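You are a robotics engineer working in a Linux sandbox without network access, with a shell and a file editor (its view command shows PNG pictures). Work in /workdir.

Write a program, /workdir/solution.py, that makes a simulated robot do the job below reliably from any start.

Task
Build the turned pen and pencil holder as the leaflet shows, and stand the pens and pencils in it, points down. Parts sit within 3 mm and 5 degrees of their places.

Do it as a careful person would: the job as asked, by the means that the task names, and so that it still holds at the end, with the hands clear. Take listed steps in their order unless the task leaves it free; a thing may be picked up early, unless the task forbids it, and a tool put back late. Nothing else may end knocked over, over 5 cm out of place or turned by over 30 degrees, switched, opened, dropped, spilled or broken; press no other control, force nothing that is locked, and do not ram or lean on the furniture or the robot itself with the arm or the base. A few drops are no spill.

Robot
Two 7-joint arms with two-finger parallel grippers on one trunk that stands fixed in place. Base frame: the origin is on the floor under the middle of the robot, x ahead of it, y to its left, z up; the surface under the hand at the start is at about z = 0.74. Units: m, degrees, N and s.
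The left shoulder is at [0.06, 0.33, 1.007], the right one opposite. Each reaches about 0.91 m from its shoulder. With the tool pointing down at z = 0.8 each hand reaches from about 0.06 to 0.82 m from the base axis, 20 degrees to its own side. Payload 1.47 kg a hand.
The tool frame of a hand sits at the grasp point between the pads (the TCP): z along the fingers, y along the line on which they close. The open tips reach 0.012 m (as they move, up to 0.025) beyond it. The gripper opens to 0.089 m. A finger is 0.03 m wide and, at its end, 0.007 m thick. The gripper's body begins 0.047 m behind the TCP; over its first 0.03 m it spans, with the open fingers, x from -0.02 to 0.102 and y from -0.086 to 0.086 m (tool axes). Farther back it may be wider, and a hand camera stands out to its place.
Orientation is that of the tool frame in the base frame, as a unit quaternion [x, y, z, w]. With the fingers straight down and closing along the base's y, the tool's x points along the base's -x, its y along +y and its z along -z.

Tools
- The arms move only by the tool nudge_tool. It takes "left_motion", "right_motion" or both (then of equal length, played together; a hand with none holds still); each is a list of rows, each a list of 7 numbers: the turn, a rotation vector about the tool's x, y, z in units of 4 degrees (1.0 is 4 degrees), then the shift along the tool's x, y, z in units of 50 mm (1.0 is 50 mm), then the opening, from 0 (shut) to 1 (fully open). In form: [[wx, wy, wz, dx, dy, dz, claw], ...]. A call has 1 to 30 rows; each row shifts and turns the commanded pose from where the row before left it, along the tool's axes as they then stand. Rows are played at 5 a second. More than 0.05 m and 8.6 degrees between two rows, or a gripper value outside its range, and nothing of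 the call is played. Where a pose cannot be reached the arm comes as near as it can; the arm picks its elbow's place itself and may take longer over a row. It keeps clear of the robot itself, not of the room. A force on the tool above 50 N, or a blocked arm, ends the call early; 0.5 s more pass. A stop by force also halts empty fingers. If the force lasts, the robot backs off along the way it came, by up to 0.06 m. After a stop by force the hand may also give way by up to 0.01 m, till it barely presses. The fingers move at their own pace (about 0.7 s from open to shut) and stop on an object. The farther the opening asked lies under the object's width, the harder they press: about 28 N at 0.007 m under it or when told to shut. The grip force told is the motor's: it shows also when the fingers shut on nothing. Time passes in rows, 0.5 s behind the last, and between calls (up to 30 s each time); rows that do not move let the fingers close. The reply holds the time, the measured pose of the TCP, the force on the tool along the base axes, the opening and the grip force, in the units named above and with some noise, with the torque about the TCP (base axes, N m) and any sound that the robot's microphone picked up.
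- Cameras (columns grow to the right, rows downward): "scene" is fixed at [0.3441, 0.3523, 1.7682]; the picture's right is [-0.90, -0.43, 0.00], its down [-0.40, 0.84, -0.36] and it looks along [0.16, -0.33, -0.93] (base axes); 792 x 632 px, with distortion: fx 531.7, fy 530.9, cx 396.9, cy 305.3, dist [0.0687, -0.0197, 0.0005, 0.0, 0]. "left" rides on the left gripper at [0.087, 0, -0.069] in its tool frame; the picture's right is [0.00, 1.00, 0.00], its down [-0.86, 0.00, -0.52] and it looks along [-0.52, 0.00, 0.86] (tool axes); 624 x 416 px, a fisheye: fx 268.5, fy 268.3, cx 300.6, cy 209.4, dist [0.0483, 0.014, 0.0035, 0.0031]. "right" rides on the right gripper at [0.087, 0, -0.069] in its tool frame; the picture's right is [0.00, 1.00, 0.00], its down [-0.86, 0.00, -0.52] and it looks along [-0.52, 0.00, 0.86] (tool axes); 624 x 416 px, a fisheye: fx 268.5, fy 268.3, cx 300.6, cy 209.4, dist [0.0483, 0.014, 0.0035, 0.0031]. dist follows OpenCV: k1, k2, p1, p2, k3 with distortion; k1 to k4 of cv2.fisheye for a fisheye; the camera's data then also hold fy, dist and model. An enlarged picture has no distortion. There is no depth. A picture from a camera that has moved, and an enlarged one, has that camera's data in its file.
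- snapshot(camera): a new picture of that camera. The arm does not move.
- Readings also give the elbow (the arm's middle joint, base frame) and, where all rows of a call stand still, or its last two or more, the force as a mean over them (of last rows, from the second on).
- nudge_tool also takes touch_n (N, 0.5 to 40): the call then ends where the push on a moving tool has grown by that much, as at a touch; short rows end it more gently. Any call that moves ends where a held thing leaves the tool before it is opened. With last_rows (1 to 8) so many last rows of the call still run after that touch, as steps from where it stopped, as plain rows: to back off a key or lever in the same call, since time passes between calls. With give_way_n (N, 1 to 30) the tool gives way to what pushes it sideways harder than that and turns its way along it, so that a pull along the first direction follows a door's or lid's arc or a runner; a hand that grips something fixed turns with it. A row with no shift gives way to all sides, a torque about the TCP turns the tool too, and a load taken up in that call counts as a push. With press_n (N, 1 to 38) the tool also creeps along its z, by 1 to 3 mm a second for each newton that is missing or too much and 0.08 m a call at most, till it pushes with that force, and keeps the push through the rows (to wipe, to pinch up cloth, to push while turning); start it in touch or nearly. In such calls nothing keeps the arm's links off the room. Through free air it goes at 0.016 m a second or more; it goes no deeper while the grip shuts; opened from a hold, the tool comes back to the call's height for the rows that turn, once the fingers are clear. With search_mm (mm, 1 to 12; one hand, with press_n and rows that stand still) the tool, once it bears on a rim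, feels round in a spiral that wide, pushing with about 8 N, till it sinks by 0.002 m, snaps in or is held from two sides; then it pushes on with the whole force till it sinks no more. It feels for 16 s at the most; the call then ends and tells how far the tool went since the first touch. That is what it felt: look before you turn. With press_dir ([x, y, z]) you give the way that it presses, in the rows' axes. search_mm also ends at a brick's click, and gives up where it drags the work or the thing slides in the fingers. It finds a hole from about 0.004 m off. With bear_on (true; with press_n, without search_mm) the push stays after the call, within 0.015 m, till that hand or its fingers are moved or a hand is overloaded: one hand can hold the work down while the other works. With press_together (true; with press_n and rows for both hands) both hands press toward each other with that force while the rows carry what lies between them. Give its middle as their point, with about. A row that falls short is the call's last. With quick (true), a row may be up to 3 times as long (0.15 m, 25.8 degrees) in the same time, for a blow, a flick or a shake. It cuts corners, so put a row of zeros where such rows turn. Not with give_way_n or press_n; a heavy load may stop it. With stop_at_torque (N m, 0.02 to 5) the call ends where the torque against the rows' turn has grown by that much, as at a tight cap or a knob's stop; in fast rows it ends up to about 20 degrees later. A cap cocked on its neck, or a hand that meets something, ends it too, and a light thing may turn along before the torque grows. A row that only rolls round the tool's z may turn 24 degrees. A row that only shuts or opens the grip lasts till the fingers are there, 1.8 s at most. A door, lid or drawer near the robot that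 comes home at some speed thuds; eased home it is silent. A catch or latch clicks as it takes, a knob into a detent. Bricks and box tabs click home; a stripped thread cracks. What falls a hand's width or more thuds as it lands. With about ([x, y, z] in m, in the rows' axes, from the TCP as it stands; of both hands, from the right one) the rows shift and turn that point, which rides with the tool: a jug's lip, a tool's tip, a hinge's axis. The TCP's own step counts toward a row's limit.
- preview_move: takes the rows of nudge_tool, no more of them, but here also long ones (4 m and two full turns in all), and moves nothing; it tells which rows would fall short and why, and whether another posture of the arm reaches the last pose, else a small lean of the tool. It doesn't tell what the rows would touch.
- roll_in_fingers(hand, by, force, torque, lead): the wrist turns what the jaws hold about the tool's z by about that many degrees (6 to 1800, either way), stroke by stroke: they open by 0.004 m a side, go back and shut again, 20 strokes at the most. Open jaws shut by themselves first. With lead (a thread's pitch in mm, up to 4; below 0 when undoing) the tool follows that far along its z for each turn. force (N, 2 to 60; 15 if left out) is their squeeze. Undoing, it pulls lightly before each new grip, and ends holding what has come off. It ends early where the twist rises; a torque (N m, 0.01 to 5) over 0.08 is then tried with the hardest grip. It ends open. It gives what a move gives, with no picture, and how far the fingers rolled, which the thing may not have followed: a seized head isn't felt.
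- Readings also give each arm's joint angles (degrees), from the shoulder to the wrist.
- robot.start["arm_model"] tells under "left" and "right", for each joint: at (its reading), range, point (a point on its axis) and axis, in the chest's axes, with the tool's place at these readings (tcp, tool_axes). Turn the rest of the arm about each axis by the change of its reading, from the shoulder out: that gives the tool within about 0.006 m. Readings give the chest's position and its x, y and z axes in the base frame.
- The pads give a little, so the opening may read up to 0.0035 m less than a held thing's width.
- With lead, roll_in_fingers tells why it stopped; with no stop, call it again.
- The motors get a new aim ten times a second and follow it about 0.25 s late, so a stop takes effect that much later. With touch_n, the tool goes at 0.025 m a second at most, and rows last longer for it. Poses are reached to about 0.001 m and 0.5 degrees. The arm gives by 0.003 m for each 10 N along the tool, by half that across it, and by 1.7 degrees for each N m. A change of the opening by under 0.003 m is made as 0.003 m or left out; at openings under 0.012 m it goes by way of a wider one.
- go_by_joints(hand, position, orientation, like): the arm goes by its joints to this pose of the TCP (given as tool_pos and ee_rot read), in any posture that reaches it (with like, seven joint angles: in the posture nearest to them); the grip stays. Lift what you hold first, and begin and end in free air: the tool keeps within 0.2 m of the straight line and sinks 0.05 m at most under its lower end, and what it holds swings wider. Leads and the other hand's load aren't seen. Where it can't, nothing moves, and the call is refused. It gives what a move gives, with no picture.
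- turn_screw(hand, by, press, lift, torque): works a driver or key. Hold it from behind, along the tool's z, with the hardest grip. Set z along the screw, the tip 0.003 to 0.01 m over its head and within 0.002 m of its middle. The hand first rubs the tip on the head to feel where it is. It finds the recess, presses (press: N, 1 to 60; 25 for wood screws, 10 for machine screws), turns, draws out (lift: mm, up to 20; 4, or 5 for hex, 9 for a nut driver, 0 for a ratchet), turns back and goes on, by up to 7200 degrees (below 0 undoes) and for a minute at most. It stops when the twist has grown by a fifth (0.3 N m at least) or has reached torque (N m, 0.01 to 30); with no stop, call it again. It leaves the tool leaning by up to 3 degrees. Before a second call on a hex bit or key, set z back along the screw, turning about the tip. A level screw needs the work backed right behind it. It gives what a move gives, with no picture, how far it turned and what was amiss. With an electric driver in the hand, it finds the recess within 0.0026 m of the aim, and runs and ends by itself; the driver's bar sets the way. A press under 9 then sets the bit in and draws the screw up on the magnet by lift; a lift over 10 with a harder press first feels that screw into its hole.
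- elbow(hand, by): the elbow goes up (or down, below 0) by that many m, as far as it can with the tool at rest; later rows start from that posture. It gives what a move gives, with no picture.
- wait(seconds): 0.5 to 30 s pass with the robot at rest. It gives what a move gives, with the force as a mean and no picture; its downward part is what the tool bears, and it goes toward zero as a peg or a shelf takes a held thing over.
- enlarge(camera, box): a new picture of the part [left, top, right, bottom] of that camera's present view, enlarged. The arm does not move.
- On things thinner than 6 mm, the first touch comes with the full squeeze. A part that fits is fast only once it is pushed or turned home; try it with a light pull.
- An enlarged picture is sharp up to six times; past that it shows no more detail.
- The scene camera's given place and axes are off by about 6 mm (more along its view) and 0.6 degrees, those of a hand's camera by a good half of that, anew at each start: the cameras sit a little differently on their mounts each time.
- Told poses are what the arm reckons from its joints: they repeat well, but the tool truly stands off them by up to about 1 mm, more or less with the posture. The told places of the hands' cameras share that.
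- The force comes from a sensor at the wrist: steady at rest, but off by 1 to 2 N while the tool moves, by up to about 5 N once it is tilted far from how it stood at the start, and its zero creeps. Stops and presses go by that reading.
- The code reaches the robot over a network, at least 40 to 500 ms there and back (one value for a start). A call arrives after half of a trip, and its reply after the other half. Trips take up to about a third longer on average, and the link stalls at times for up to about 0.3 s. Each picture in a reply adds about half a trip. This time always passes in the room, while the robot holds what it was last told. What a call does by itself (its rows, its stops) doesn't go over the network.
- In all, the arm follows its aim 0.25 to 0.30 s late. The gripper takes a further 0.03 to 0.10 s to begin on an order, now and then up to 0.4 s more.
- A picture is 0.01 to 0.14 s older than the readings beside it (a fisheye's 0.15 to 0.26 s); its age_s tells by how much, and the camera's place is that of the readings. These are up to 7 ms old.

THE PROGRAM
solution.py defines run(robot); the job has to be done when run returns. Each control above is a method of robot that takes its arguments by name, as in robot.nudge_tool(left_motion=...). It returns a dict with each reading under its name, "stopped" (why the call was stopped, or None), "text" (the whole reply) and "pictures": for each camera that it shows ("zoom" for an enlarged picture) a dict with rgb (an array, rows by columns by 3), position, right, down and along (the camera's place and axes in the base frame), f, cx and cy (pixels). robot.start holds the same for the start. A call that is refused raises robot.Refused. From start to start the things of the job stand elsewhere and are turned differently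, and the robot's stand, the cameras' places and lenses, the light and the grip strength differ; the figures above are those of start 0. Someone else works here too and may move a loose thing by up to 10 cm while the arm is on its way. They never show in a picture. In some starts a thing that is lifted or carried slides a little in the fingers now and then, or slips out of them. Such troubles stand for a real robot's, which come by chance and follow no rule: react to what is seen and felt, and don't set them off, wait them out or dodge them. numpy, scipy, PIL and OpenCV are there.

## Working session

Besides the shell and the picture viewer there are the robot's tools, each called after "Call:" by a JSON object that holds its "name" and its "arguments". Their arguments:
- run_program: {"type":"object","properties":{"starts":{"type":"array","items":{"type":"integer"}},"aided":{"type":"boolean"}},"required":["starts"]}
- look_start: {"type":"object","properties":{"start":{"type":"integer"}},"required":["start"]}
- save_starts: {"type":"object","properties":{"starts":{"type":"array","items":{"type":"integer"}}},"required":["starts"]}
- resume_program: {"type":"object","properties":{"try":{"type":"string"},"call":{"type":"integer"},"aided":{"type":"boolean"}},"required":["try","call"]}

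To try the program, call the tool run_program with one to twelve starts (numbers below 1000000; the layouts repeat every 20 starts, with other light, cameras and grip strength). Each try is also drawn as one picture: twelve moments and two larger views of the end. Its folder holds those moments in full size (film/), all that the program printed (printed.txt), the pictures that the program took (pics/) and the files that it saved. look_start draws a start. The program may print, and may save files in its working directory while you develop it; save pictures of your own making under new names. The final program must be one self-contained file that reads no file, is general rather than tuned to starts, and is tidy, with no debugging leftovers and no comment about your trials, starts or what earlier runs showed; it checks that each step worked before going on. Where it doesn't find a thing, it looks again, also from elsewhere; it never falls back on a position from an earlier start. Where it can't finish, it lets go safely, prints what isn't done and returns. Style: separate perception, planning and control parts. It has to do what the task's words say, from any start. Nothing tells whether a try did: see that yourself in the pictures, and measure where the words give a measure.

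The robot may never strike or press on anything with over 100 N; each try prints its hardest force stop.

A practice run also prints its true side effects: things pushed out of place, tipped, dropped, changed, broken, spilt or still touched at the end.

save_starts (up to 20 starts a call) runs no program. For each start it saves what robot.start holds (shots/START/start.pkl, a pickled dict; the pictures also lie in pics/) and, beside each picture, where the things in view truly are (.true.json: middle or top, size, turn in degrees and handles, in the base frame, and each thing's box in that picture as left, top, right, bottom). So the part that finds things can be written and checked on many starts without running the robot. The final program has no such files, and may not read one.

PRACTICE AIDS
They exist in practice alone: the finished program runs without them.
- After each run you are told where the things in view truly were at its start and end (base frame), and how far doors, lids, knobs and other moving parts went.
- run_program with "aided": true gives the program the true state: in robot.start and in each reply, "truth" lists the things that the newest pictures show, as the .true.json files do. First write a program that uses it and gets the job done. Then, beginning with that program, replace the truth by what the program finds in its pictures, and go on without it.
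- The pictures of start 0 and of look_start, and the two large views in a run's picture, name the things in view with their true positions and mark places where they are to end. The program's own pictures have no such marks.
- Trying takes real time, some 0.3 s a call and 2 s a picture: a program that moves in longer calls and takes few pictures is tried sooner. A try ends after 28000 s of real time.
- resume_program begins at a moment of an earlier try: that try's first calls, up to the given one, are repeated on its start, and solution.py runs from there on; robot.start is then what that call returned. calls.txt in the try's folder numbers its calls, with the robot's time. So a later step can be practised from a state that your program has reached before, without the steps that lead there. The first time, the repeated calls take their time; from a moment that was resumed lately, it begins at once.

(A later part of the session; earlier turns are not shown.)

```bash
cd /workdir && sed -n 520,1000p solution.py
```

```text
    shift = np.stack([((view.project(points + 1e-4 * axis) - pixels) * across).sum(1) / 1e-4 for axis in (X, Y, Z)], 1)
    motion = np.hstack([shift, np.cross(points - pivot, shift)])
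    return motion / scale, offsets / scale, contrast / (contrast + 0.06), np.full(len(points), 1 / scale)


def best_motion(motion, offsets, weights, pixel, spread, reach):
    """The motion within the spread that lays most model points on edges: a random search that narrows down."""
    rng = np.random.default_rng(0)
    trials = rng.uniform(-1, 1, (2500, 6)) * spread
    trials[0] = 0
    bins = np.linspace(-reach, reach, 241)
    for share in (0.12, 0.06, 0.03, 0.015):
        width = np.maximum(0.8 * share * reach, np.maximum(0.25, 0.7 * pixel))[:, None, None]
        support = (weights[:, :, None] * np.exp(-0.5 * ((bins - offsets[:, :, None]) / width) ** 2)).max(1)
        index = np.clip((trials @ motion.T + reach) / (bins[1] - bins[0]) + 0.5, 0, len(bins) - 1).astype(int)
        leaders = trials[np.argsort(-support[np.arange(len(motion)), index].mean(1))[:25]]
        trials = np.concatenate([leaders, np.repeat(leaders, 30, 0) + rng.normal(size=(750, 6)) * spread * share])
    return leaders[0]


def align(views, edges, pose, shift, twist=(0, 0, 0), pivot=(0, 0, 0), search=True):
    """Moves a model by about shift (mm) and twist (degrees, about the pivot) until its edges lie on those in the views.

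    edges(view, pose) gives the model's points, tangents and bright sides (0 where unknown)."""
    spread = np.r_[np.broadcast_to(shift, 3) * MM, np.radians(np.broadcast_to(twist, 3))]
    travelled, fit = np.zeros(6), Fit(pose, 0.0, 0)

    def candidates(reach):
        found = [edge_candidates(view, *edges(view, pose), pose(pivot), reach) for view in views]
        found = [f for f in found if len(f[0])]
        return [np.concatenate(column) for column in zip(*found)] if sum(len(f[0]) for f in found) >= 15 else None

    def moved(step):
        about, rotation = pose(pivot), Rotation.from_rotvec(step[3:]).as_matrix()
        return Pose(rotation @ (pose.p - about) + about + step[:3], rotation @ pose.R)

    for share in (1, 0.35) if search else ():
        reach = share * (1.3 * spread[:3].max() / MM + 60 * spread[3:].max()) + 1
        found = candidates(reach)
        if found is None:
            return fit
        step = best_motion(*found, share * spread, reach)
        pose, travelled = moved(step), travelled + step
    for tolerance in (0.4, 0.25, 0.25):
        found = candidates(1.0)
        if found is None:
            return fit
        motion, offsets, weights, pixel = found
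        width, step, scaled = np.maximum(tolerance, 0.7 * pixel), np.zeros(6), motion * spread
        for _ in range(6):
            errors = offsets - (motion @ step)[:, None]
            support = weights * np.exp(-0.5 * (errors / width[:, None]) ** 2)
            error, support = errors[np.arange(len(errors)), support.argmax(1)], support.max(1)
            weight = support / (2 * width) ** 2
            pull = scaled.T @ (weight * error) - (travelled + step) / np.maximum(spread, 1e-12)
            step += spread * np.linalg.solve((scaled.T * weight) @ scaled + np.eye(6), pull)
        pose, travelled = moved(step), travelled + step
    return Fit(pose, float(support.mean()), len(support))


def locate(views, shape, pose, shift, twist=(0, 0, 0), pivot=None, search=True):
    """Fits a shape that is thought to be near this pose."""
    def edges(view, place):
        points, tangents = shape.edges(place, view.pose.p, view.blockers)
        return points, tangents, np.zeros(len(points))

    return align(views, edges, pose, shift, twist, shape.middle * MM if pivot is None else pivot, search)


def lies_flat(kind, pose):
    return kind.slender and abs(pose.lean - 90) < 0.1 and pose.p[2] < TABLE + (kind.shape.radius + 0.1) * MM


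def refine(views, kind, pose, shift):
    """Fits a part that is thought to be within shift mm of this pose. It counts as tilted only if that fits better."""
    swivel = 6 if kind.period or pose.lean > 10 else 0
    rise, slack, margin = (0, 0, 0.15) if lies_flat(kind, pose) else (3, 1.5 * (kind.slender or pose.lean > 0.5), 0.03)
    fit = locate(views, kind.shape, pose, (shift, shift, rise), (slack, slack, swivel))
    askew = locate(views, kind.shape, pose, (shift, shift, 8), (7, 7, swivel))
    fit = askew if askew.quality > fit.quality + margin else fit
    return fit if kind.period else replace(fit, pose=Pose(fit.pose.p, pose.R).aimed(fit.pose.R[:, 2]))


def fit_load(view, kind, pose, pinched):
    """Fits a part held at the pinched point, in a level frame whose y is the line on which the fingers close.

    It counts as having slid down, or turned between the pads, only if that fits clearly better."""
    pivot, roll = pose.inverse()(pinched), 4 if kind.period else 0.3
    fit = locate([view], kind.shape, pose, 0.7, (0.3, 0.3, roll), pivot)
    for shift, twist, margin in [((0.7, 0.7, 10), 0.3, 0.04), ((0.7, 0.7, 3), 7, 0.03), ((8, 0.7, 12), 14, 0.08)]:
        again = locate([view], kind.shape, fit.pose, shift, (0.3, twist, roll), pivot)
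        fit = again if again.quality > fit.quality + margin else fit
    return fit


def calibrate_mount(mount, shots):
    """The camera's true pose in the tool frame, from pictures of the fingers given as (picture, opening)."""
    outlines = {View(picture, mount): Gripper(opening).silhouette() for picture, opening in shots}

    def edges(view, pose):
        points, tangents, bright_side = outlines[view]
        return pose(points), tangents @ pose.R.T, bright_side

    fit = align(outlines, edges, Pose(), 12, pivot=mount.p)
    fit = align(outlines, edges, fit.pose, 3, 0.3, pivot=mount.p, search=False)
    return Fit(fit.pose.inverse() @ mount, fit.quality, fit.count)


# ---- Finding things on the table by their colours --------------------------------------------------------------------

def likeness(material, rgb, table_colour):
    """From 0 to 1, how well each colour suits the material. A negative saturation is an upper limit."""
    level = np.log(rgb + 8) - np.log(np.float32(table_colour) + 8)
    red, blue, brightness = level[..., 0] - level[..., 1], level[..., 2] - level[..., 1], level.mean(-1)
    hue = np.exp(-0.5 * (wrap(np.degrees(np.arctan2(blue, red)) - material.hue) / material.hue_width) ** 2)
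    saturation = np.clip(0.5 + 1.5 * (np.hypot(red, blue) - abs(material.saturation)) / material.saturation, 0, 1)
    darkest, brightest = material.brightness
    within = np.minimum(brightness - darkest, brightest - brightness)
    return hue * saturation * np.clip(0.5 + within / material.blur, 0, 1)


class TableMap:
    """Wide views laid over each other in level planes, in which each material's places can be searched."""
    CELL, ORIGIN, CELLS = 2.5, np.array([0.18, -0.68]), (340, 560)
    REACHABLE = (0.28, -0.65), (1.0, 0.65)

    def __init__(self, views):
        self.views = views
        self.grid = np.stack(np.meshgrid(*map(np.arange, self.CELLS), indexing="ij"), -1) * self.CELL * MM + self.ORIGIN
        self.masks = [self.free_pixels(view) for view in views]
        self.table_colours = [self.table_colour(view, mask) for view, mask in zip(views, self.masks)]
        self.planes, self.images = {}, {}

    @staticmethod
    def free_pixels(view):
        """1 where the view shows the room, 0 on the own hand and outside the lens's circle."""
        mask = np.zeros(view.rgb.shape[:2], np.float32)
        cv2.circle(mask, np.round(view.lens.centre).astype(int), int(1.15 * view.lens.focal[0]), 1, -1)
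        gripper, tool = view.blockers[0]
        for corners in gripper.corners[:11]:
            cv2.fillConvexPoly(mask, cv2.convexHull(view.project(tool(corners * MM)).astype(np.int32)), 0)
        return cv2.erode(mask, np.ones((7, 7), np.uint8), borderValue=0)

    @staticmethod
    def table_colour(view, mask):
        points = np.pad(lattice((0.35, -0.35), (0.8, 0.45), 0.01), ((0, 0), (0, 1)), constant_values=TABLE)
        pixels = view.project(points)
        free = sample(mask, pixels) > 0.5
        return np.median(sample(view.rgb, pixels[free]) if free.sum() > 50 else view.rgb[mask > 0], 0)

    def plane(self, height):
        return np.dstack([self.grid, np.full(self.CELLS, TABLE + height * MM)])

    def likenesses(self, material):
        if material not in self.images:
            self.images[material] = [likeness(material, v.rgb, c) for v, c in zip(self.views, self.table_colours)]
        return self.images[material]

    def layer(self, material, height):
        """How much the plane at this height (mm) over the table looks like the material."""
        if height not in self.planes:
            points, self.planes[height] = self.plane(height), []
            for view, mask in zip(self.views, self.masks):
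                pixels = view.project(points).astype(np.float32)
                steepness = np.maximum(unit(view.pose.p - points)[..., 2], 0).astype(np.float32)
                self.planes[height].append((pixels, sample(mask, pixels) * steepness ** 2))
        plane = self.planes[height]
        total = sum(sample(image, pixels) * weight for image, (pixels, weight) in zip(self.likenesses(material), plane))
        return total / (sum(weight for _, weight in plane) + 0.05)

    def search(self, pattern, yaws=(0,), count=1, apart=30, near=None):
        """The best places, as (score, pose), for a pattern of (material, height, points, weight).

        They lie at least apart mm from each other and, if near is given as (point, mm), that close to the point."""
        layers = [self.layer(material, height) for material, height, _, _ in pattern]
        best, best_yaw = np.full(self.CELLS, -np.inf, np.float32), np.zeros(self.CELLS)
        for yaw in yaws:
            score = 0
            for layer, (_, _, points, weight) in zip(layers, pattern):
                cells = np.round(points[:, :2] @ turn(Z, yaw)[:2, :2].T / self.CELL).astype(int)
                half = np.abs(cells).max()
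                kernel = np.zeros((2 * half + 1,) * 2, np.float32)
                np.add.at(kernel, tuple((cells + half).T), weight / len(cells))
                score = score + cv2.filter2D(layer, -1, kernel, borderType=cv2.BORDER_CONSTANT)
            best_yaw[score > best] = yaw
            best = np.maximum(best, score)
        if near is not None:
            best[np.linalg.norm(self.grid - near[0][:2], axis=-1) > near[1] * MM] = -np.inf
        places = []
        for _ in range(count):
            cell = np.unravel_index(best.argmax(), self.CELLS)
            places.append((float(best[cell]), upright([*self.grid[cell], TABLE], best_yaw[cell])))
            best[np.linalg.norm(self.grid - self.grid[cell], axis=-1) < apart * MM] = -np.inf
        return places

    def support(self, kind, pose, solids):
        """From 0 to 1, how well the colours suit a part at this pose, as far as these solids don't hide it."""
        points, suited, seen = pose(kind.shape.body * MM), 0, 1
        for view, mask, image in zip(self.views, self.masks, self.likenesses(kind.material)):
            pixels = view.project(points)
            hidden = np.any([shape.hides(place, points, view.pose.p) for shape, place in solids], 0)
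            weights = sample(mask, pixels) * ~hidden
            suited, seen = suited + weights @ sample(image, pixels), seen + weights.sum()
        return float(suited / seen)

    def unexplained(self, material, things):
        """For each view, the material's likeness and a mask, both cleared where one of the things has that colour."""
        images = []
        for view, mask, image in zip(self.views, self.masks, self.likenesses(material)):
            mask = mask.copy()
            for thing in things:
                hull = cv2.convexHull(view.project(thing.pose(thing.kind.shape.outline * MM)).astype(np.int32))
                covered = cv2.fillConvexPoly(np.zeros(mask.shape, np.uint8), hull, 1)
                margin = 9 if thing.kind.slender else 5
                cv2.polylines(covered, [hull], True, 1, int(2 * margin * view.pixels_per_mm(thing.pose.p)) + 1)
                if thing.kind.material in (material, PAPER) or image[covered > 0].sum() > 0.12 * covered.sum():
                    mask[covered > 0] = 0
            images.append(np.dstack([image * mask, mask]))
        return images

    def search_fallen(self, kind, things, last_seen):
        """The best place for a part in any attitude, apart from these things: its score and the poses that may fit.

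        A random search that keeps the best pose for each direction of the axis and prefers the last known place."""
        shape, rng, images = kind.shape, np.random.default_rng(0), self.unexplained(kind.material, things)
        centre = Z * shape.body[:, 2].mean()
        if kind.slender:
            sides = [shape.body + 16 * Y, shape.body - 16 * Y]
        else:
            sides = [circle(shape.radius + 13, centre[2], count=16)[0]]
        directions = np.concatenate([unit(circle(np.sin(lean), np.cos(lean), count=int(1 + 15 * np.sin(lean)))[0])
                                     for lean in np.radians((0, 22, 45, 67, 90))])

        def colour(points):
            total = sum(sample(image, view.project(points)) for view, image in zip(self.views, images))
            return total[..., 0] / (total[..., 1] + 0.5)

        def placed(points, middles, axes):
            level = unit(np.cross(Z, axes))
            return middles[:, None] + (points - centre) * MM @ np.stack([np.cross(level, axes), level, axes], 1)

        def leaders(middles, axes):
            downward = np.c_[np.hypot(axes[:, 0], axes[:, 1]), -axes[:, 2]]
            resting = TABLE + (downward @ (shape.profile - centre[1:]).T).max(1) * MM
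            middles = np.c_[np.clip(middles[:, :2], *self.REACHABLE), np.maximum(middles[:, 2], resting)]
            inside, *beside = (colour(placed(points, middles, axes)).mean(1) for points in (shape.body, *sides))
            outside = np.max(beside, 0)
            unlikely = middles[:, 2] - resting + 0.4 * np.linalg.norm(middles[:, :2] - last_seen[:2], axis=1)
            order = np.argsort(outside - inside + unlikely)
            best = order[np.sort(np.unique(np.abs(axes[order] @ directions.T).argmax(1), return_index=True)[1])]
            return (inside - outside)[best], middles[best], axes[best]

        cells = np.concatenate([self.plane(height).reshape(-1, 3) for height in (5, 25, 60, 110)])
        nearness = np.exp(-np.linalg.norm(cells[:, :2] - last_seen[:2], axis=1) / 0.2)
        weights = (colour(cells).astype(float) + 1e-3) ** 3 * nearness
        seeds = cells[rng.choice(len(cells), 9000, p=weights / weights.sum())]
        axes = unit(rng.normal(size=seeds.shape) * (1, 1, 0.3 if kind.slender else 2))
        anchors = np.arange(len(seeds)), rng.integers(len(shape.body), size=len(seeds))
        scores, middles, axes = leaders(seeds - placed(shape.body, 0 * seeds, axes)[anchors], axes)
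        for step in (0.012, 0.009, 0.007, 0.005, 0.003, 0.002, 0.001):
            parents = np.r_[:len(scores), np.minimum(rng.geometric(0.12, 2000), len(scores)) - 1]
            noise = rng.normal(size=(2, len(parents), 3)) * step * (np.arange(len(parents)) >= len(scores))[:, None]
            swung = unit(axes[parents] + noise[1] / (0.8 * shape.extent * MM))
            scores, middles, axes = leaders(middles[parents] + noise[0], swung)
        rivals, poses = (np.linalg.norm(middles - middles[0], axis=1) < 0.025) & (scores > scores[0] - 0.2), []
        for middle, axis in zip(middles[rivals], axes[rivals]):
            if all(abs(axis @ pose.R[:, 2]) < np.cos(np.radians(14)) for pose in poses):
                poses.append(Pose(middle - axis * centre[2] * MM).aimed(axis))
        return float(scores[0]), poses[:2 if kind.slender else 8]


def annulus(inner, outer):
    points = lattice((-outer, -outer), (outer, outer), 1.25)
    radius = np.linalg.norm(points, axis=1)
    return points[(radius >= inner) & (radius <= outer)]


def standing_pattern(kind):
    """Where a thing that stands upright shows its material, and where it doesn't."""
    shape, material, height = kind.shape, kind.material, kind.shape.height
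    if kind is LEAFLET:
        across = np.linspace(-1, 1, 170) * shape.HALF_WIDTH
        sides = [(material, z, shape.at(np.array([-1, 1]) * (shape.HALF_WIDTH + out), z), weight)
                 for z in (35, 65) for out, weight in [(-7, 0.5), (10, -0.5)]]
        foot = [(material, 0, shape.at(across, 0) + X * back, weight) for back, weight in [(5, 1.5), (-9, -1.5)]]
        return foot + sides
    if kind is RACK:
        around = lattice((-140, -42), (140, 42), 2.5)
        inside, outside = (np.abs(around) < shape.HALF[:2] - 3).all(1), (np.abs(around) > shape.HALF[:2] + 5).any(1)
        return [(material, 50, around[inside], 1), (material, 50, around[outside], -0.8)]
    if kind is BASE:
        return [(material, 16, shape.contour(inset, 0)[0], weight)
                for inset, weight in [(5, 0.6), (25, 0.4), (-8, -0.8)]]
    if kind is TOP:
        return [(material, 16, annulus(28, 37), 0.7), (MAPLE, 35, annulus(0, 5), 0.3),
                (material, 16, annulus(44, 50), -0.7)]
    if kind is DISH:
        return [(material, 23, annulus(0, 27), 1), (material, 23, annulus(33, 39), -1)]
    if kind.slender:
        shaft = [(material, z, points, weight) for z in (65, 95, 120, 140)
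                 for points, weight in [(annulus(0, 2), 0.25), (annulus(12, 16), -0.25)]]
        return shaft + [(RACK.material, 50, annulus(10, 20), 0.25)]
    return [(material, height, annulus(33, 39), 1), (material, height, annulus(45, 51), -0.7),
            (material, 16, annulus(0, 12), 0.15 if kind is FOOT else -0.3)]


def upside_down(shape, pose):
    return pose @ Pose(Z * 2 * shape.body[:, 2].mean() * MM, turn(X, 180))


def recognise(views, kind, pose, may_be_upset):
    """Fits a part that rests flat on the table at about this pose, turned in any way its pattern leaves open."""
    yaws = {BASE: (0, 180), TOP: range(0, 120, 15)}.get(kind, (0,))
    starts = [pose @ upright((0, 0, 0), yaw) for yaw in yaws]
    if may_be_upset and not kind.period:
        starts.append(pose @ Pose(Z * kind.shape.height * MM, turn(X, 180)))
    twist = (0, 0, 9 if kind.period else 0)
    fits = [(locate(views, kind.shape, start, (8, 8, 1.5), twist), start.p[2]) for start in starts]
    return max(fits, key=lambda entry: entry[0].quality - 0.025 * abs(entry[0].pose.p[2] - entry[1]) / MM)[0]


def recognise_fallen(views, kind, poses):
    """Fits a part that is at about one of these poses, or the other way up. One view tells little of a pen's height."""
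    shape = kind.shape
    if kind.slender:
        variants = [Pose(Z * along * MM) for along in (-16, -8, 0, 8)]
    else:
        variants = [upright((0, 0, 0), yaw) for yaw in range(0, kind.period or 1, 24)]

    def fitted(pose, share):
        free = (0 if lies_flat(kind, pose) else 0.35) if kind.slender else 1
        spread = share * np.array([1, 1, free])
        return locate(views, shape, pose, 8 * spread, (6 if kind.slender else 12) * spread[[2, 2, 0]])

    starts = [start @ variant for pose in poses for start in (pose, upside_down(shape, pose)) for variant in variants]
    fits = [fitted(start, 1) for start in starts if not (kind.slender and start.lean > 135)]
    fits.sort(key=lambda fit: -fit.quality)
    finalists = fits[:1] + [fitted(fit.pose, share) for fit in fits[:4] for share in (0.8, 0.3)]
    return max(finalists, key=lambda fit: fit.quality)


# ======================================================================================================================
# Planning
# ======================================================================================================================

HOVER = 0.05   # from this far over a station the hand looks before it goes down
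SEAT, MOVE, HAND_OVER = "seat", "move", "hand over"


@dataclass(eq=False)
class Thing:
    kind: Kind
    pose: Pose
    placed: bool = False

    @property
    def middle(self):
        return self.pose(self.kind.shape.middle * MM)

    @property
    def stands(self):
        return self.pose.lean < 40


class World:
    """What is known of the things on the table."""

    def __init__(self):
        self.things, self.last_seen = [], {}
        self.current = False   # no longer, once something may have moved unseen

    def lose(self, thing, place):
        self.things.remove(thing)
        self.last_seen[thing.kind] = place

    def all(self, kind, placed=None):
        return [t for t in self.things if t.kind is kind and placed in (None, t.placed)]

    def one(self, kind, placed=None):
        return next(iter(self.all(kind, placed)), None)

    @contextmanager
    def supposing(self, things):
        """Lets plans be made as if these things were there."""
        real, self.things = self.things, things
        try:
            yield
        finally:
            self.things = real

    def missing(self):
        return [kind for kind in (BASE, *dict.fromkeys(STEPS)) if len(self.all(kind)) < max(STEPS.count(kind), 1)]

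    def undone(self):
        return [kind for step, kind in enumerate(STEPS) if STEPS[:step].count(kind) >= len(self.all(kind, placed=True))]

    def occupied(self, place):
        return any(level_distance(t.middle, place) < 0.05 for t in self.things if not t.kind.slender)

    def can_be(self, kind, pose):
        """Whether a part can rest at this pose: neither within another thing nor in mid-air."""
        points, shape = pose(kind.shape.body * MM), kind.shape
        for thing in self.things:
            local = thing.pose.inverse()(points) / MM
            shaft = np.hypot(local[:, 0], local[:, 1]) < 10 if kind.slender and thing.kind.slender else False
            if np.mean(thing.kind.shape.contains(local) | shaft) > 0.35:
                return False
        gaps = np.linalg.norm(self.spheres()[:, None, :3] - points, axis=2)
        return pose.p[2] - shape.depth(pose) < TABLE + 0.012 or gaps.min(initial=np.inf) < 0.02

    def settled(self, kind, pose):
        """This pose, or for a pen that is near the table and has nothing to rest on, the flat one under it."""
        if not kind.slender:
            return pose
        shape, points = kind.shape, pose(kind.shape.body * MM)
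        gaps = np.linalg.norm(self.spheres()[:, None, :2] - points[:, :2], axis=2)
        if points[:, 2].max() > TABLE + (0.017 if gaps.min(initial=np.inf) < 0.015 else 0.04):
            return pose
        return tipped(shape, [*points.mean(0)[:2], TABLE + shape.radius * MM], heading(-pose.R[:, 2]), 90)

    def solids(self, *without):
        return [(t.kind.shape, t.pose) for t in self.things if t not in without]

    def spheres(self, *without):
        found = [(shape.spheres() * MM, pose) for shape, pose in self.solids(*without)]
        return np.concatenate([np.zeros((0, 4)), *(np.c_[pose(own[:, :3]), own[:, 3]] for own, pose in found)])

    def support(self, kind):
        """The thing that a part of this kind is set into, if it is in place."""
        below = TOP if kind.slender else BASE if kind in (FOOT, DISH) else STACK[STACK.index(kind) - 1]
        return self.one(below, placed=True)

    def seats(self, kind):
        """The free places where a part of this kind belongs, by the present pose of its support.

        The play in the joints is used to bring the stack over its foot and the top's holes into line with the base."""
        support, base = self.support(kind), self.one(BASE)
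        if support is None:
            return []
        axis = base.pose(X * BASE.shape.BIG[0] * MM)
        if kind.slender:
            yaw = support.pose.yaw - wrap(support.pose.yaw - base.pose.yaw, TOP.period)
            ideal = upright([*axis[:2], support.pose.p[2]], yaw)
            holes = [np.array([*centre, TOP.shape.FACE]) * MM for centre, _ in TOP.shape.holes[kind is PENCIL::2]]
            mouths = [drawn(support.pose(hole), ideal(hole), 2 * MM) for hole in holes]
            return [upright(mouth - Z * HOLDER_DEPTH * MM) for mouth in mouths
                    if all(level_distance(mouth, t.middle) > 0.015 for t in self.all(kind, placed=True))]
        along = {FOOT: BASE.shape.BIG[0], DISH: BASE.shape.SMALL[0]}.get(kind, 0)
        place = support.pose(np.array([along, 0, support.kind.shape.height]) * MM) - Z * kind.shoulder * MM
        return [upright(drawn(place, axis, 0.7 * MM) if kind in STACK else place, base.pose.yaw)]

    def nearest_seat(self, kind, pose):
        """The seat next to this pose, turned like it as far as the part's symmetry allows."""
        seat = min(self.seats(kind), key=lambda seat: level_distance(seat.p, pose.p))
        return upright(seat.p, pose.yaw - (wrap(pose.yaw - seat.yaw, kind.period) if kind.period else 0))

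    def is_seated(self, thing):
        kind, pose = thing.kind, thing.pose
        if not self.seats(kind):
            return False
        seat = self.nearest_seat(kind, pose)
        if kind.slender:
            at_mouth = pose(Z * HOLDER_DEPTH * MM)
            return level_distance(at_mouth, seat.p) < 8 * MM and abs(pose.p[2] - seat.p[2]) < 8 * MM and pose.lean < 8
        return np.linalg.norm(pose.p - seat.p) < 2.5 * MM and pose.angle_to(seat) < (3.5 if kind.period else 2.5)

    def move_assembly(self, member, pose):
        """Takes a new pose for one member of the holder; the others go along."""
        swing = wrap(pose.yaw - member.pose.yaw) if member.kind is BASE else 0
        change = upright(pose.p, swing) @ Pose(-member.pose.p)
        for thing in self.things:
            if thing.placed:
                thing.pose = change @ thing.pose
        member.pose = pose

    def free_spots(self, thing):
        """Places on the table with room for the thing and the hand, the handiest first."""
        spots = np.pad(lattice((0.40, -0.20), (0.66, 0.36), 0.025), ((0, 0), (0, 1)), constant_values=TABLE)
        distances = np.linalg.norm(spots[:, None, :2] - self.spheres(thing)[:, :2], axis=2)
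        room = distances.min(1) - thing.kind.shape.extent * MM
        order = np.argsort(np.linalg.norm(spots[:, :2] - (0.5, 0), axis=1) - 4 * np.minimum(room, 0.08))
```

```bash
cd /workdir && sed -n 1000,1480p solution.py
```

```text
        order = np.argsort(np.linalg.norm(spots[:, :2] - (0.5, 0), axis=1) - 4 * np.minimum(room, 0.08))
        chosen = []
        for spot in spots[order][room[order] > 0.015]:
            if all(level_distance(spot, other) > 0.09 for other in chosen):
                chosen.append(spot)
        return chosen[:4]


class Arm:
    """An arm's kinematics, for many poses at once. Joint angles are in radians."""
    EASY_POSTURE = np.radians((0, 0, 0, 120, 0, 40, 0))
    LINK_RADIUS = 0.045
    LEAST_BEND = 36   # of the elbow; this keeps the arm short of its full stretch

    def __init__(self, start, hand):
        model, chest = start["arm_model"][hand], Pose(start["chest position"], np.array(start["chest axes"]).T)
        self.zero, self.limits = np.radians(model["at"]), np.radians(model["range"])
        self.points, self.axes = chest(model["point"]), unit(np.array(model["axis"]) @ chest.R.T)
        self.tool = chest @ Pose(model["tcp"], Rotation.from_matrix(np.array(model["tool_axes"]).T).as_matrix())
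        self.shoulder = self.points[1]
        self.limits[3, 0] = np.radians(self.LEAST_BEND)

    def forward(self, angles):
        """The tools' places and orientations, and the joints' places and axes."""
        rotation, shift, points, axes = np.tile(np.eye(3), (len(angles), 1, 1)), np.zeros((len(angles), 3)), [], []
        for point, axis, angle in zip(self.points, self.axes, (angles - self.zero).T):
            points.append(rotation @ point + shift)
            axes.append(rotation @ axis)
            rotation = rotation @ Rotation.from_rotvec(angle[:, None] * axis).as_matrix()
            shift = points[-1] - rotation @ point
        return rotation @ self.tool.p + shift, rotation @ self.tool.R, np.stack(points, 1), np.stack(axes, 1)

    def tools(self, angles):
        return [Pose(place, rotation) for place, rotation in zip(*self.forward(angles)[:2])]

    def links(self, angles):
        """Points along the wrist and the forearm, which bends out to one side of the wrist."""
        place, rotation, joints, axes = self.forward(angles)
        wrist, aside = joints[:, 4], 0.075 * axes[:, 5]
        back = axes[:, 4] * np.sign(((joints[:, 3] - wrist) * axes[:, 4]).sum(1, keepdims=True))
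        corners = [place - 0.25 * rotation[:, :, 2], wrist, wrist + aside, wrist + aside + 0.05 * back,
                   wrist + 0.17 * back, wrist + 0.33 * back]
        return np.concatenate([np.linspace(a, b, 4, endpoint=False, axis=1) for a, b in zip(corners, corners[1:])], 1)

    def easy_postures(self, places, turns):
        """Postures that face these places, with the last joint rolled to suit the orientations."""
        angles = np.tile(self.EASY_POSTURE, (len(places), 1))
        angles[:, 0] = np.arctan2(*(places - self.shoulder).T[1::-1]) * np.sign(self.axes[0, 2])
        _, rotation, _, axes = self.forward(angles)
        rest = rotation.transpose(0, 2, 1) @ turns
        roll = np.arctan2(rest[:, 1, 0] - rest[:, 0, 1], rest[:, 0, 0] + rest[:, 1, 1])
        angles[:, 6] = roll * np.sign((axes[:, 6] * rotation[:, :, 2]).sum(1))
        return angles

    def solve(self, tools, near=None):
        """Joint angles for these tool poses near the given or the easy postures, and whether each pose is met."""
        places, turns = np.array([t.p for t in tools]), np.array([t.R for t in tools])
        angles = near = self.easy_postures(places, turns) if near is None else near
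        for step in range(40):
            place, rotation, points, axes = self.forward(angles)
            twist = Rotation.from_matrix(turns @ rotation.transpose(0, 2, 1)).as_rotvec()
            error = np.hstack([places - place, 0.25 * twist])
            rates = np.concatenate([np.cross(axes, place[:, None] - points), 0.25 * axes], 2)
            inverse = rates @ np.linalg.inv(rates.transpose(0, 2, 1) @ rates + 2e-4 * np.eye(6))
            relax = (near - angles) * [0, 0, 0.3, 0, 0.1, 0, 0] * (step < 28)
            change = relax + np.einsum("nij,nj->ni", inverse, error - np.einsum("nij,ni->nj", rates, relax))
            change /= np.maximum(1, np.abs(change).max(1, keepdims=True) / 0.3)
            angles = np.clip(angles + change, *self.limits.T)
        return angles, np.linalg.norm(error, axis=1) < MM

    def strain(self, tools):
        """For each tool pose a cost that grows toward the arm's limits and singular postures, and the links' points."""
        angles, met = self.solve(tools)
        margin = np.degrees(np.minimum(angles - self.limits[:, 0], self.limits[:, 1] - angles).min(1))
        elbow, wrist = np.degrees(angles[:, 3]), np.degrees(np.abs(angles[:, 5]))
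        cost = (np.maximum(0, 25 - margin) / 12) ** 2 + (np.maximum(0, elbow - 135) / 12) ** 2
        cost += np.maximum(0, 15 - wrist) / 5
        return np.where(met & (margin > 4), cost, np.inf), self.links(angles)


# ---- Grips -----------------------------------------------------------------------------------------------------------

@dataclass
class Grip:
    """A way to hold a part: its pose in the tool frame, its width between the pads and how awkward that is.

    The fingers come down play mm wider than the part."""
    pose: Pose
    width: float
    play: float
    cost: float

    @property
    def opening(self):
        return min(self.width + self.play, Gripper.FULL_OPENING)

    @property
    def release(self):
        """The opening at which the fingers let go."""
        return min(self.width + (6 if self.width < 12 else 10), Gripper.FULL_OPENING)


def leaning_tool(azimuth, tilt):
    """The orientation of a tool that points down and leans its tip toward the azimuth, its camera on that side."""
    return turn(Z, azimuth) @ turn(Y, -tilt) @ np.diag([1.0, -1.0, -1.0])


def pinch(part, width, height, tilt, cost):
    """The grip on a part at this pose in which the tilted pads pinch the z axis from this height (mm) up."""
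    orientation, side, slope = leaning_tool(0, tilt), np.copysign(1, tilt), np.radians(abs(tilt))
    short_of_axis = min(Gripper.HALF_PAD * np.cos(slope), 3 / max(np.tan(slope), 0.01))
    corner = orientation @ [-side * Gripper.HALF_PAD, 0, Gripper.tip_at(width)]
    tool = Pose((np.array([-side * short_of_axis, 0, height]) - corner) * MM, orientation)
    return Grip(tool.inverse() @ part, width, 12 if width < 12 else 18, cost)


def centred(pose):
    """The pose in the tool frame that a part at this one takes when the pads close on it."""
    return Pose(pose.p * (1, 0, 1), pose.R).aimed(unit(pose.R[:, 2] * (1, 0, 1)))


def standing_grips(kind, least_tilt=5):
    """Grips from above. Steep tilts are worse for a pen, since the camera then looks along its axis."""
    tilts = range(10, 36, 5) if kind.slender else range(-20 if kind is DISH else least_tilt, 60, 5)
    best, leeway = (18, 9) if kind.slender else (20, 15)
    yaws = np.arange(0, kind.period, 12) if kind.period else (0,)
    return [pinch(upright((0, 0, 0), yaw), kind.width, kind.grip_height, tilt, ((tilt - best) / leeway) ** 2)
            for tilt in tilts for yaw in yaws]


def lying_grips(kind, places, tilts, height=2):
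    """Grips on a lying pen at these distances (mm) from its point, the camera toward either end."""
    def lying(place, yaw):
        return upright((0, 0, 0), yaw) @ Pose(np.array([place, 0, kind.shape.radius]) * MM, turn(Y, -90))

    return [pinch(lying(place, yaw), kind.width, height, tilt,
                  cost=(tilt / 20) ** 2 + ((place - places[0]) / 25) ** 2 + yaw / 90)
            for place in places for tilt in tilts for yaw in (0, 180)]


def ways_to_move(thing):
    """Pairs of grips and of the lean at which they set the thing down so that it is easier to take, the best first.

    A part that is upside down is turned far enough to fall upright; without room for that, it is only shifted."""
    kind, shape = thing.kind, thing.kind.shape
    if kind.slender and thing.stands:
        return [(lying_grips(kind, (kind.girth - 8,), (35, 45, 55), height=-3), 90)]
    if kind.slender:
        grips = lying_grips(kind, (75, 25, 50, 105, 125, shape.height - 8), (-20, 0, 20, 40, 55))
        return [(grips, 90), ([replace(grip, play=7) for grip in grips], 90)]
    if thing.stands:
        return [(standing_grips(kind, least_tilt=-25), 0)]
    if thing.pose.lean < 130:
        on_edge = Pose(X * kind.girth * MM, turn(Y, -90))
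        grips = [pinch(on_edge, 2 * shape.radius, -7, tilt, 0) for tilt in range(30, 61, 5)]
        return [(grips + standing_grips(kind) * (thing.pose.lean < 75), 0)]
    inverted, height = Pose(Z * shape.height * MM, turn(Y, 180)), max(shape.height - kind.girth - 9, 2)
    return [([pinch(inverted, 2 * shape.radius, height, tilt, 0) for tilt in tilts], lean)
            for tilts, lean in [(range(30, 61, 5), 75), (range(-25, 30, 5), 180)]]


def attitudes(kind, pose):
    """The poses in which a part looks as it does at this one."""
    return [pose @ upright((0, 0, 0), yaw) for yaw in np.arange(0, 360, kind.period or 10)]


def resting_poses(kind, spot, lean):
    """Poses at this lean on the table, or just over it, at this spot."""
    azimuths = range(-30, 31, 10) if kind.slender else range(0, 360, 10)
    poses = [tipped(kind.shape, spot, azimuth, lean) for azimuth in azimuths]
    return [pose.shifted(Z * (TABLE + kind.shape.depth(pose) - pose.p[2] + lift * MM))
            for lift in (0, 4, 8) for pose in poses]


# ---- Stations and routes ---------------------------------------------------------------------------------------------

def clearance(tool, gripper, spheres, load=None):
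    """The gap (mm) between the hand, with its load given as (shape, pose in the tool frame), and the obstacles."""
    near = spheres[np.linalg.norm(spheres[:, :3] - tool(-0.06 * Z), axis=1) < 0.27]
    points, radii = tool.inverse()(near[:, :3]) / MM, near[:, 3] / MM
    gaps = gripper.distance(points)
    if load is not None:
        shape, grip = load
        local = grip.inverse()(points * MM) / MM - shape.height / 2 * Z
        outside = np.c_[np.hypot(local[:, 0], local[:, 1]) - shape.radius, np.abs(local[:, 2]) - shape.height / 2]
        gaps = np.minimum(gaps, np.linalg.norm(np.maximum(outside, 0), axis=1) + np.minimum(outside.max(1), 0))
    heights = (tool(gripper.corners * MM)[..., 2].min(1) - TABLE) / MM
    return min((gaps - radii).min(initial=np.inf), heights[2:].min(), np.inf if heights[:2].min() > 0 else 0)


def link_clearance(links, spheres):
    """The gap (mm) between the arm's links and the obstacles, or whatever else may lie on the table."""
    tall = spheres[spheres[:, 2] > links[:, 2].min() - 0.09]
    gaps = np.linalg.norm(links[:, None] - tall[:, :3], axis=2) - tall[:, 3]
    return (gaps.min(initial=links[:, 2].min() - TABLE - 0.045) - Arm.LINK_RADIUS) / MM


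@dataclass
class Station:
    """A tool pose at which a part is taken or set down, reached from above."""
    tool: Pose
    cost: float


@dataclass
class Plan:
    cost: float
    thing: Thing
    hand: str
    grip: Grip
    station: Station
    purpose: str   # SEAT, MOVE or HAND_OVER
    targets: list = ()


class Planner:
    CARRY_GAP = 15.0
    LOWEST_CARRY = 0.055   # clears any loose part on the table, also one that has been moved meanwhile
    HIGHEST_CARRY = 1.3
    MEETING_POINT, DRAW_BACK = (0.48, 0.0), 0.1   # of the hands, when one passes a pen to the other
    DETOUR_COST = 7.0

    def __init__(self, start, world):
        self.arms, self.world = {hand: Arm(start, hand) for hand in HANDS}, world
        self.failed = []   # plans that went wrong

    def dislike(self, hand, tool):
        """The cost of trying again what has gone wrong before."""
        tried = [plan.station.tool for plan in self.failed if plan.hand == hand]
        return sum(6 * np.exp(-(np.linalg.norm(tool.p - other.p) / 0.03) ** 2 - (tool.angle_to(other) / 20) ** 2)
                   for other in tried)

    def stations(self, hand, thing, grips, poses, rise, opening, beside=()):
        """For each grip, the best station with the thing at one of these poses; None if there is none.

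        The arm must also reach the pose rise higher. Contact with the things listed in beside is expected."""
        arm, options, best = self.arms[hand], [], [None] * len(grips)
        lowest = min(pose.p[2] for pose in poses)
        for (index, grip), pose in itertools.product(enumerate(grips), poses):
            tool = pose @ grip.pose.inverse()
            swing = np.radians(heading(np.cross(Z, tool.R[:, 1])) - heading(pose.p - arm.shoulder))
            if tool.lean > 80 and abs(tool.R[2, 1]) < 0.5:
                cost = 3.5 * (1 - np.cos(swing)) + (tool.R[2, 1] / 0.15) ** 2 + (pose.p[2] - lowest) / 0.008
                options.append((index, tool, cost))
        if not options:
            return best
        low, links = arm.strain([tool for _, tool, _ in options])
        high, _ = arm.strain([tool.shifted(Z * rise) for _, tool, _ in options])
        spheres, gripper = self.world.spheres(thing, *beside), Gripper(opening)
        for k in np.argsort(np.maximum(low, high) + [option[2] for option in options]):
            index, tool, cost = options[k]
            cost += max(low[k], high[k])
            if not np.isfinite(cost) or (best[index] and best[index].cost <= cost):
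                continue
            gap = min(clearance(tool.shifted(Z * up), gripper, spheres) for up in (0, 0.02, 0.05))
            link_gap = link_clearance(links[k], spheres)
            cost += (max(0, 9 - gap) / 3.5) ** 2 + (max(0, 30 - link_gap) / 12) ** 2
            if gap > 1.5 and link_gap > 10 and (best[index] is None or cost < best[index].cost):
                best[index] = Station(tool, cost)
        return best

    def rise(self, thing, pose):
        """How far a thing at this pose must be lifted to be clear of all that stands round it."""
        shape, spheres = thing.kind.shape, self.world.spheres(thing)
        reach = shape.radius if pose.lean < 40 else shape.extent
        close = np.linalg.norm(spheres[:, :2] - pose(shape.middle * MM)[:2], axis=1) < (reach + 25) * MM
        highest = (spheres[close, 2] + spheres[close, 3]).max(initial=TABLE)
        return highest + self.CARRY_GAP * MM - pose.p[2] + shape.depth(pose)

    def settings(self, hand, thing, grips, targets):
        """For each grip, the best station for setting the thing down at one of the targets."""
        beside = [self.world.support(thing.kind)] if thing.kind in STACK[1:] else []
        rise = max(self.rise(thing, targets[0]) + 0.01, HOVER)
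        return self.stations(hand, thing, grips, targets, rise, grips[0].release, beside)

    def seat_targets(self, kind):
        """The poses at which a part may be let go on its seat. Pens may be left to slide the last bit."""
        lifts = (2, 11, 20, 29) if kind.slender else (0,)
        poses = [pose for seat in self.world.seats(kind) for pose in attitudes(kind, seat)]
        return [pose.shifted(Z * lift * MM) for lift in lifts for pose in poses]

    def takings(self, hand, thing, grips):
        """The grips with which this hand can take the thing, as (cost, grip, station)."""
        kind, shoulder = thing.kind, self.arms[hand].shoulder
        if level_distance(thing.middle, shoulder) > 0.97:
            return []
        on_holder = kind in STACK[1:] and thing.pose.p[2] > TABLE + 0.03 and self.world.support(kind)
        rise = max(self.rise(thing, thing.pose), self.LOWEST_CARRY + 0.015)
        stations = self.stations(hand, thing, grips, attitudes(kind, thing.pose), rise, grips[0].opening, [on_holder])
        across = max(0, -np.sign(shoulder[1]) * thing.middle[1] - 0.1) / 0.1
        return [(grip.cost + station.cost + across ** 2 + self.dislike(hand, station.tool), grip, station)
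                for grip, station in zip(grips, stations) if station]

    def transfer(self, thing, grips, choices, purpose, hands=HANDS):
        """The best plan for taking the thing to the first of these lists of targets that allows one, or None."""
        takings = {hand: self.takings(hand, thing, grips) for hand in hands}
        for targets in choices:
            plans = []
            for hand in filter(takings.get, hands):
                settings = self.settings(hand, thing, [grip for _, grip, _ in takings[hand]], targets)
                plans += [Plan(cost + setting.cost, thing, hand, grip, station, purpose, targets)
                          for (cost, grip, station), setting in zip(takings[hand], settings) if setting]
            if plans:
                return min(plans, key=lambda plan: plan.cost)
        return None

    def direct(self, thing, hands=HANDS):
        """A plan for taking a standing thing to its seat, or None."""
        if not thing.stands:
            return None
        return self.transfer(thing, standing_grips(thing.kind), [self.seat_targets(thing.kind)], SEAT, hands)

    def detour(self, thing):
        """A plan for moving the thing to a handy place on the table, or None."""
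        spots = self.world.free_spots(thing)
        plans = (self.transfer(thing, grips, [resting_poses(thing.kind, spot, lean) for spot in spots], MOVE)
                 for grips, lean in ways_to_move(thing))
        return next(filter(None, plans), None)

    def offering(self, hand, thing, grip):
        """The tool pose at which this hand holds a pen upright from its own side, clear of all else; or None."""
        arm, spheres, gripper = self.arms[hand], self.world.spheres(thing), Gripper(grip.release)
        swing = -95 * np.sign(arm.shoulder[1]) - heading(grip.pose.R[2])
        for height in np.arange(0.12, 0.36, 0.04):
            tool = upright((*self.MEETING_POINT, TABLE + height), swing) @ grip.pose.inverse()
            tools = [tool @ Pose(-Z * back) for back in np.linspace(0, self.DRAW_BACK, 3)]
            strain, links = arm.strain(tools)
            gaps = [clearance(tool, gripper, spheres, (thing.kind.shape, grip.pose)) for tool in tools]
            if strain.max() < 5 and min(*gaps, *(link_clearance(points, spheres) for points in links)) > 30:
                return tool
        return None

    def take_over(self, thing, giver, tool):
        """A plan for the other hand to take a pen from the giver's, which is at this pose, to its seat; or None."""
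        with self.world.supposing(self.world.things + [Thing(HAND, tool)]):
            return self.direct(thing, [other_hand(giver)])

    def hand_over(self, thing):
        """A plan for picking up a fallen pen and holding it upright for the other hand, or None."""
        grips = lying_grips(thing.kind, (50, 30, 75), (-20, 0, 20, 40))
        plans = [Plan(cost, thing, hand, grip, station, HAND_OVER)
                 for hand in HANDS for cost, grip, station in self.takings(hand, thing, grips)]
        for plan in sorted(plans, key=lambda plan: plan.cost):
            tool = self.offering(plan.hand, thing, plan.grip)
            if tool:
                held = Thing(thing.kind, tool @ plan.grip.pose)
                with self.world.supposing([held if t is thing else t for t in self.world.things]):
                    if self.take_over(held, plan.hand, tool):
                        return plan
        return None

    def plan(self, thing):
        """The next move that brings the thing toward its seat, or None."""
        if thing.kind.slender and not thing.stands:
            return self.hand_over(thing) or self.detour(thing)
        direct = self.direct(thing)
        if direct and (direct.cost < self.DETOUR_COST or thing.kind.slender):
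            return direct
        detour = self.detour(thing)
        if not (direct and detour):
            return direct or detour
        moved = Thing(thing.kind, detour.targets[0])
        with self.world.supposing([moved if t is thing else t for t in self.world.things]):
            onward = self.direct(moved)
        return detour if onward and detour.cost + onward.cost + 3 < direct.cost else direct

    def make_way(self, thing):
        """A plan for laying aside one of the loose parts that keep the arm from the thing; None if that is no help."""
        others = [t for t in self.world.things if t.kind in STEPS and not t.placed and t is not thing]
        others.sort(key=lambda other: level_distance(other.middle, thing.middle) - other.middle[2])
        for count in range(1, min(len(others), 6) + 1):
            with self.world.supposing([t for t in self.world.things if t not in others[:count]]):
                helps = self.plan(thing)
            if helps:
                return next(filter(None, map(self.detour, reversed(others[:count]))), None)
        return None

    def clear_heights(self, poses, links, opening, thing, grip):
        """Heights for the tool along these poses that rise only once, and only as far as the things below demand."""
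        spheres, gripper = self.world.spheres(thing), Gripper(opening)
        load, gap = ((thing.kind.shape, grip.pose), self.CARRY_GAP) if thing else (None, 2 * self.CARRY_GAP)
        heights = []
        for pose, points, z in zip(poses, links, np.linspace(poses[0].p[2], poses[-1].p[2], len(poses))):
            points, pose = points - pose.p, Pose([*pose.p[:2], z], pose.R)
            lowest = pose(gripper.corners * MM)[..., 2].min()
            if thing:
                lowest = min(lowest, (pose @ grip.pose).p[2] - thing.kind.shape.depth(pose @ grip.pose))
            pose = pose.shifted(Z * max(TABLE + self.LOWEST_CARRY - lowest, 0))
            while pose.p[2] < self.HIGHEST_CARRY and (clearance(pose, gripper, spheres, load) < gap
                                                      or link_clearance(points + pose.p, spheres) < 25):
                pose = pose.shifted(Z * 0.006)
            heights.append(pose.p[2])
        heights = np.minimum(np.maximum.accumulate(heights), np.maximum.accumulate(heights[::-1])[::-1])
        return [heights[max(k - 1, 0):k + 2].max() for k in range(len(poses))]

    def route(self, hand, posture, goal, opening, thing=None, grip=None):
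        """Legs, as (tool pose, posture), that lead from the present posture to the goal over the things on the way."""
        arm = self.arms[hand]
        final = arm.solve([goal])[0][0]
        sweep = np.linspace(posture, final, int(np.abs(final - posture).max() / np.radians(2)) + 2)
        poses = arm.tools(sweep)
        heights = self.clear_heights(poses, arm.links(sweep), opening, thing, grip)
        raised = [Pose([*pose.p[:2], z], pose.R) for pose, z in zip(poses, heights)]
        up = [poses[0].toward(raised[0], share) for share in np.linspace(0, 1, 8)]
        down = [raised[-1].toward(goal, share) for share in np.linspace(0, 1, 8)]
        postures = arm.solve(up + raised + down, np.concatenate([[posture] * 8, sweep, [final] * 8]))[0]
        ends, longest = [0], np.radians(12 if thing else 25)
        for k in range(2, len(postures)):
            between, chord = postures[ends[-1]:k] - postures[ends[-1]], postures[k] - postures[ends[-1]]
            bend = np.linalg.norm(between - np.outer(between @ unit(chord), unit(chord)), axis=1).max()
            if bend > np.radians(0.6 if thing else 1.5) or np.abs(chord).max() > longest:
                ends.append(k - 1)
        tools = arm.tools(postures)
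        return [(tools[k], postures[k]) for k in ends[1:]] + [(goal, postures[-1])]


# ======================================================================================================================
# Control
# ======================================================================================================================

class Setback(Exception):
    """A step went otherwise than planned; it can be begun anew after a fresh look."""


class Rig:
    """The robot's arms and hand cameras."""

    def __init__(self, robot):
        self.robot, self.state = robot, robot.start
        pictures = robot.start["pictures"]
        self.mounts = {hand: self.tool(hand).inverse() @ camera_pose(pictures[hand]) for hand in HANDS}
        self.lenses = {hand: Lens(pictures[hand]) for hand in HANDS}
        self.aims = {hand: self.tool(hand) for hand in HANDS}
        self.asked_opening = {hand: self.opening(hand) for hand in HANDS}

    def call(self, control, **arguments):
        try:
            reply = getattr(self.robot, control)(**arguments)
        except self.robot.Refused as refusal:
            raise Setback(f"{control} was refused: {refusal}") from None
        self.state = {**self.state, **reply}
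        return reply

    def tool(self, hand):
        return Pose(self.state[f"{hand}_tool_pos"], Rotation.from_quat(self.state[f"{hand}_ee_rot"]).as_matrix())

    def eye(self, hand):
        return self.tool(hand) @ self.mounts[hand]

    def posture(self, hand):
        return np.radians(self.state[f"{hand}_joint angles"])

    def opening(self, hand):
        return self.state[f"{hand}_grip_width"] / MM

    def holds(self, hand):
        return self.opening(hand) > self.asked_opening[hand] + 2.5

    def force(self, hand):
        return np.array(self.state[f"{hand}_contact_force"], float)

    def row(self, hand, start=None, end=None):
        step = Pose() if start is None else start.inverse() @ end
        twist = Rotation.from_matrix(step.R).as_rotvec(degrees=True)
        claw = np.clip(self.asked_opening[hand] / Gripper.FULL_OPENING, 0, 1)
        return [float(value) for value in (*twist / 4, *step.p / 0.05, claw)]

    def arrived(self, hand, goal, reply):
        tool = self.tool(hand)
        there = not reply["stopped"] and np.linalg.norm(tool.p - goal.p) < 10 * MM and tool.angle_to(goal) < 3
        self.aims[hand] = goal if there else tool
        return there

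    def follow(self, hand, poses, stride=10.0, in_touch=False, **options):
        """Leads the tool straight through the poses, at most stride mm in a row. False if it didn't arrive."""
        path = [self.aims[hand]]
        for pose in poses:
            last = path[-1]
            count = int(np.ceil(max(np.linalg.norm(pose.p - last.p) / (stride * MM), last.angle_to(pose) / 4) - 0.01))
            path += [last.toward(pose, share) for share in np.linspace(0, 1, count + 1)[1:]]
        for first in range(0, len(path) - 1, 28):
```

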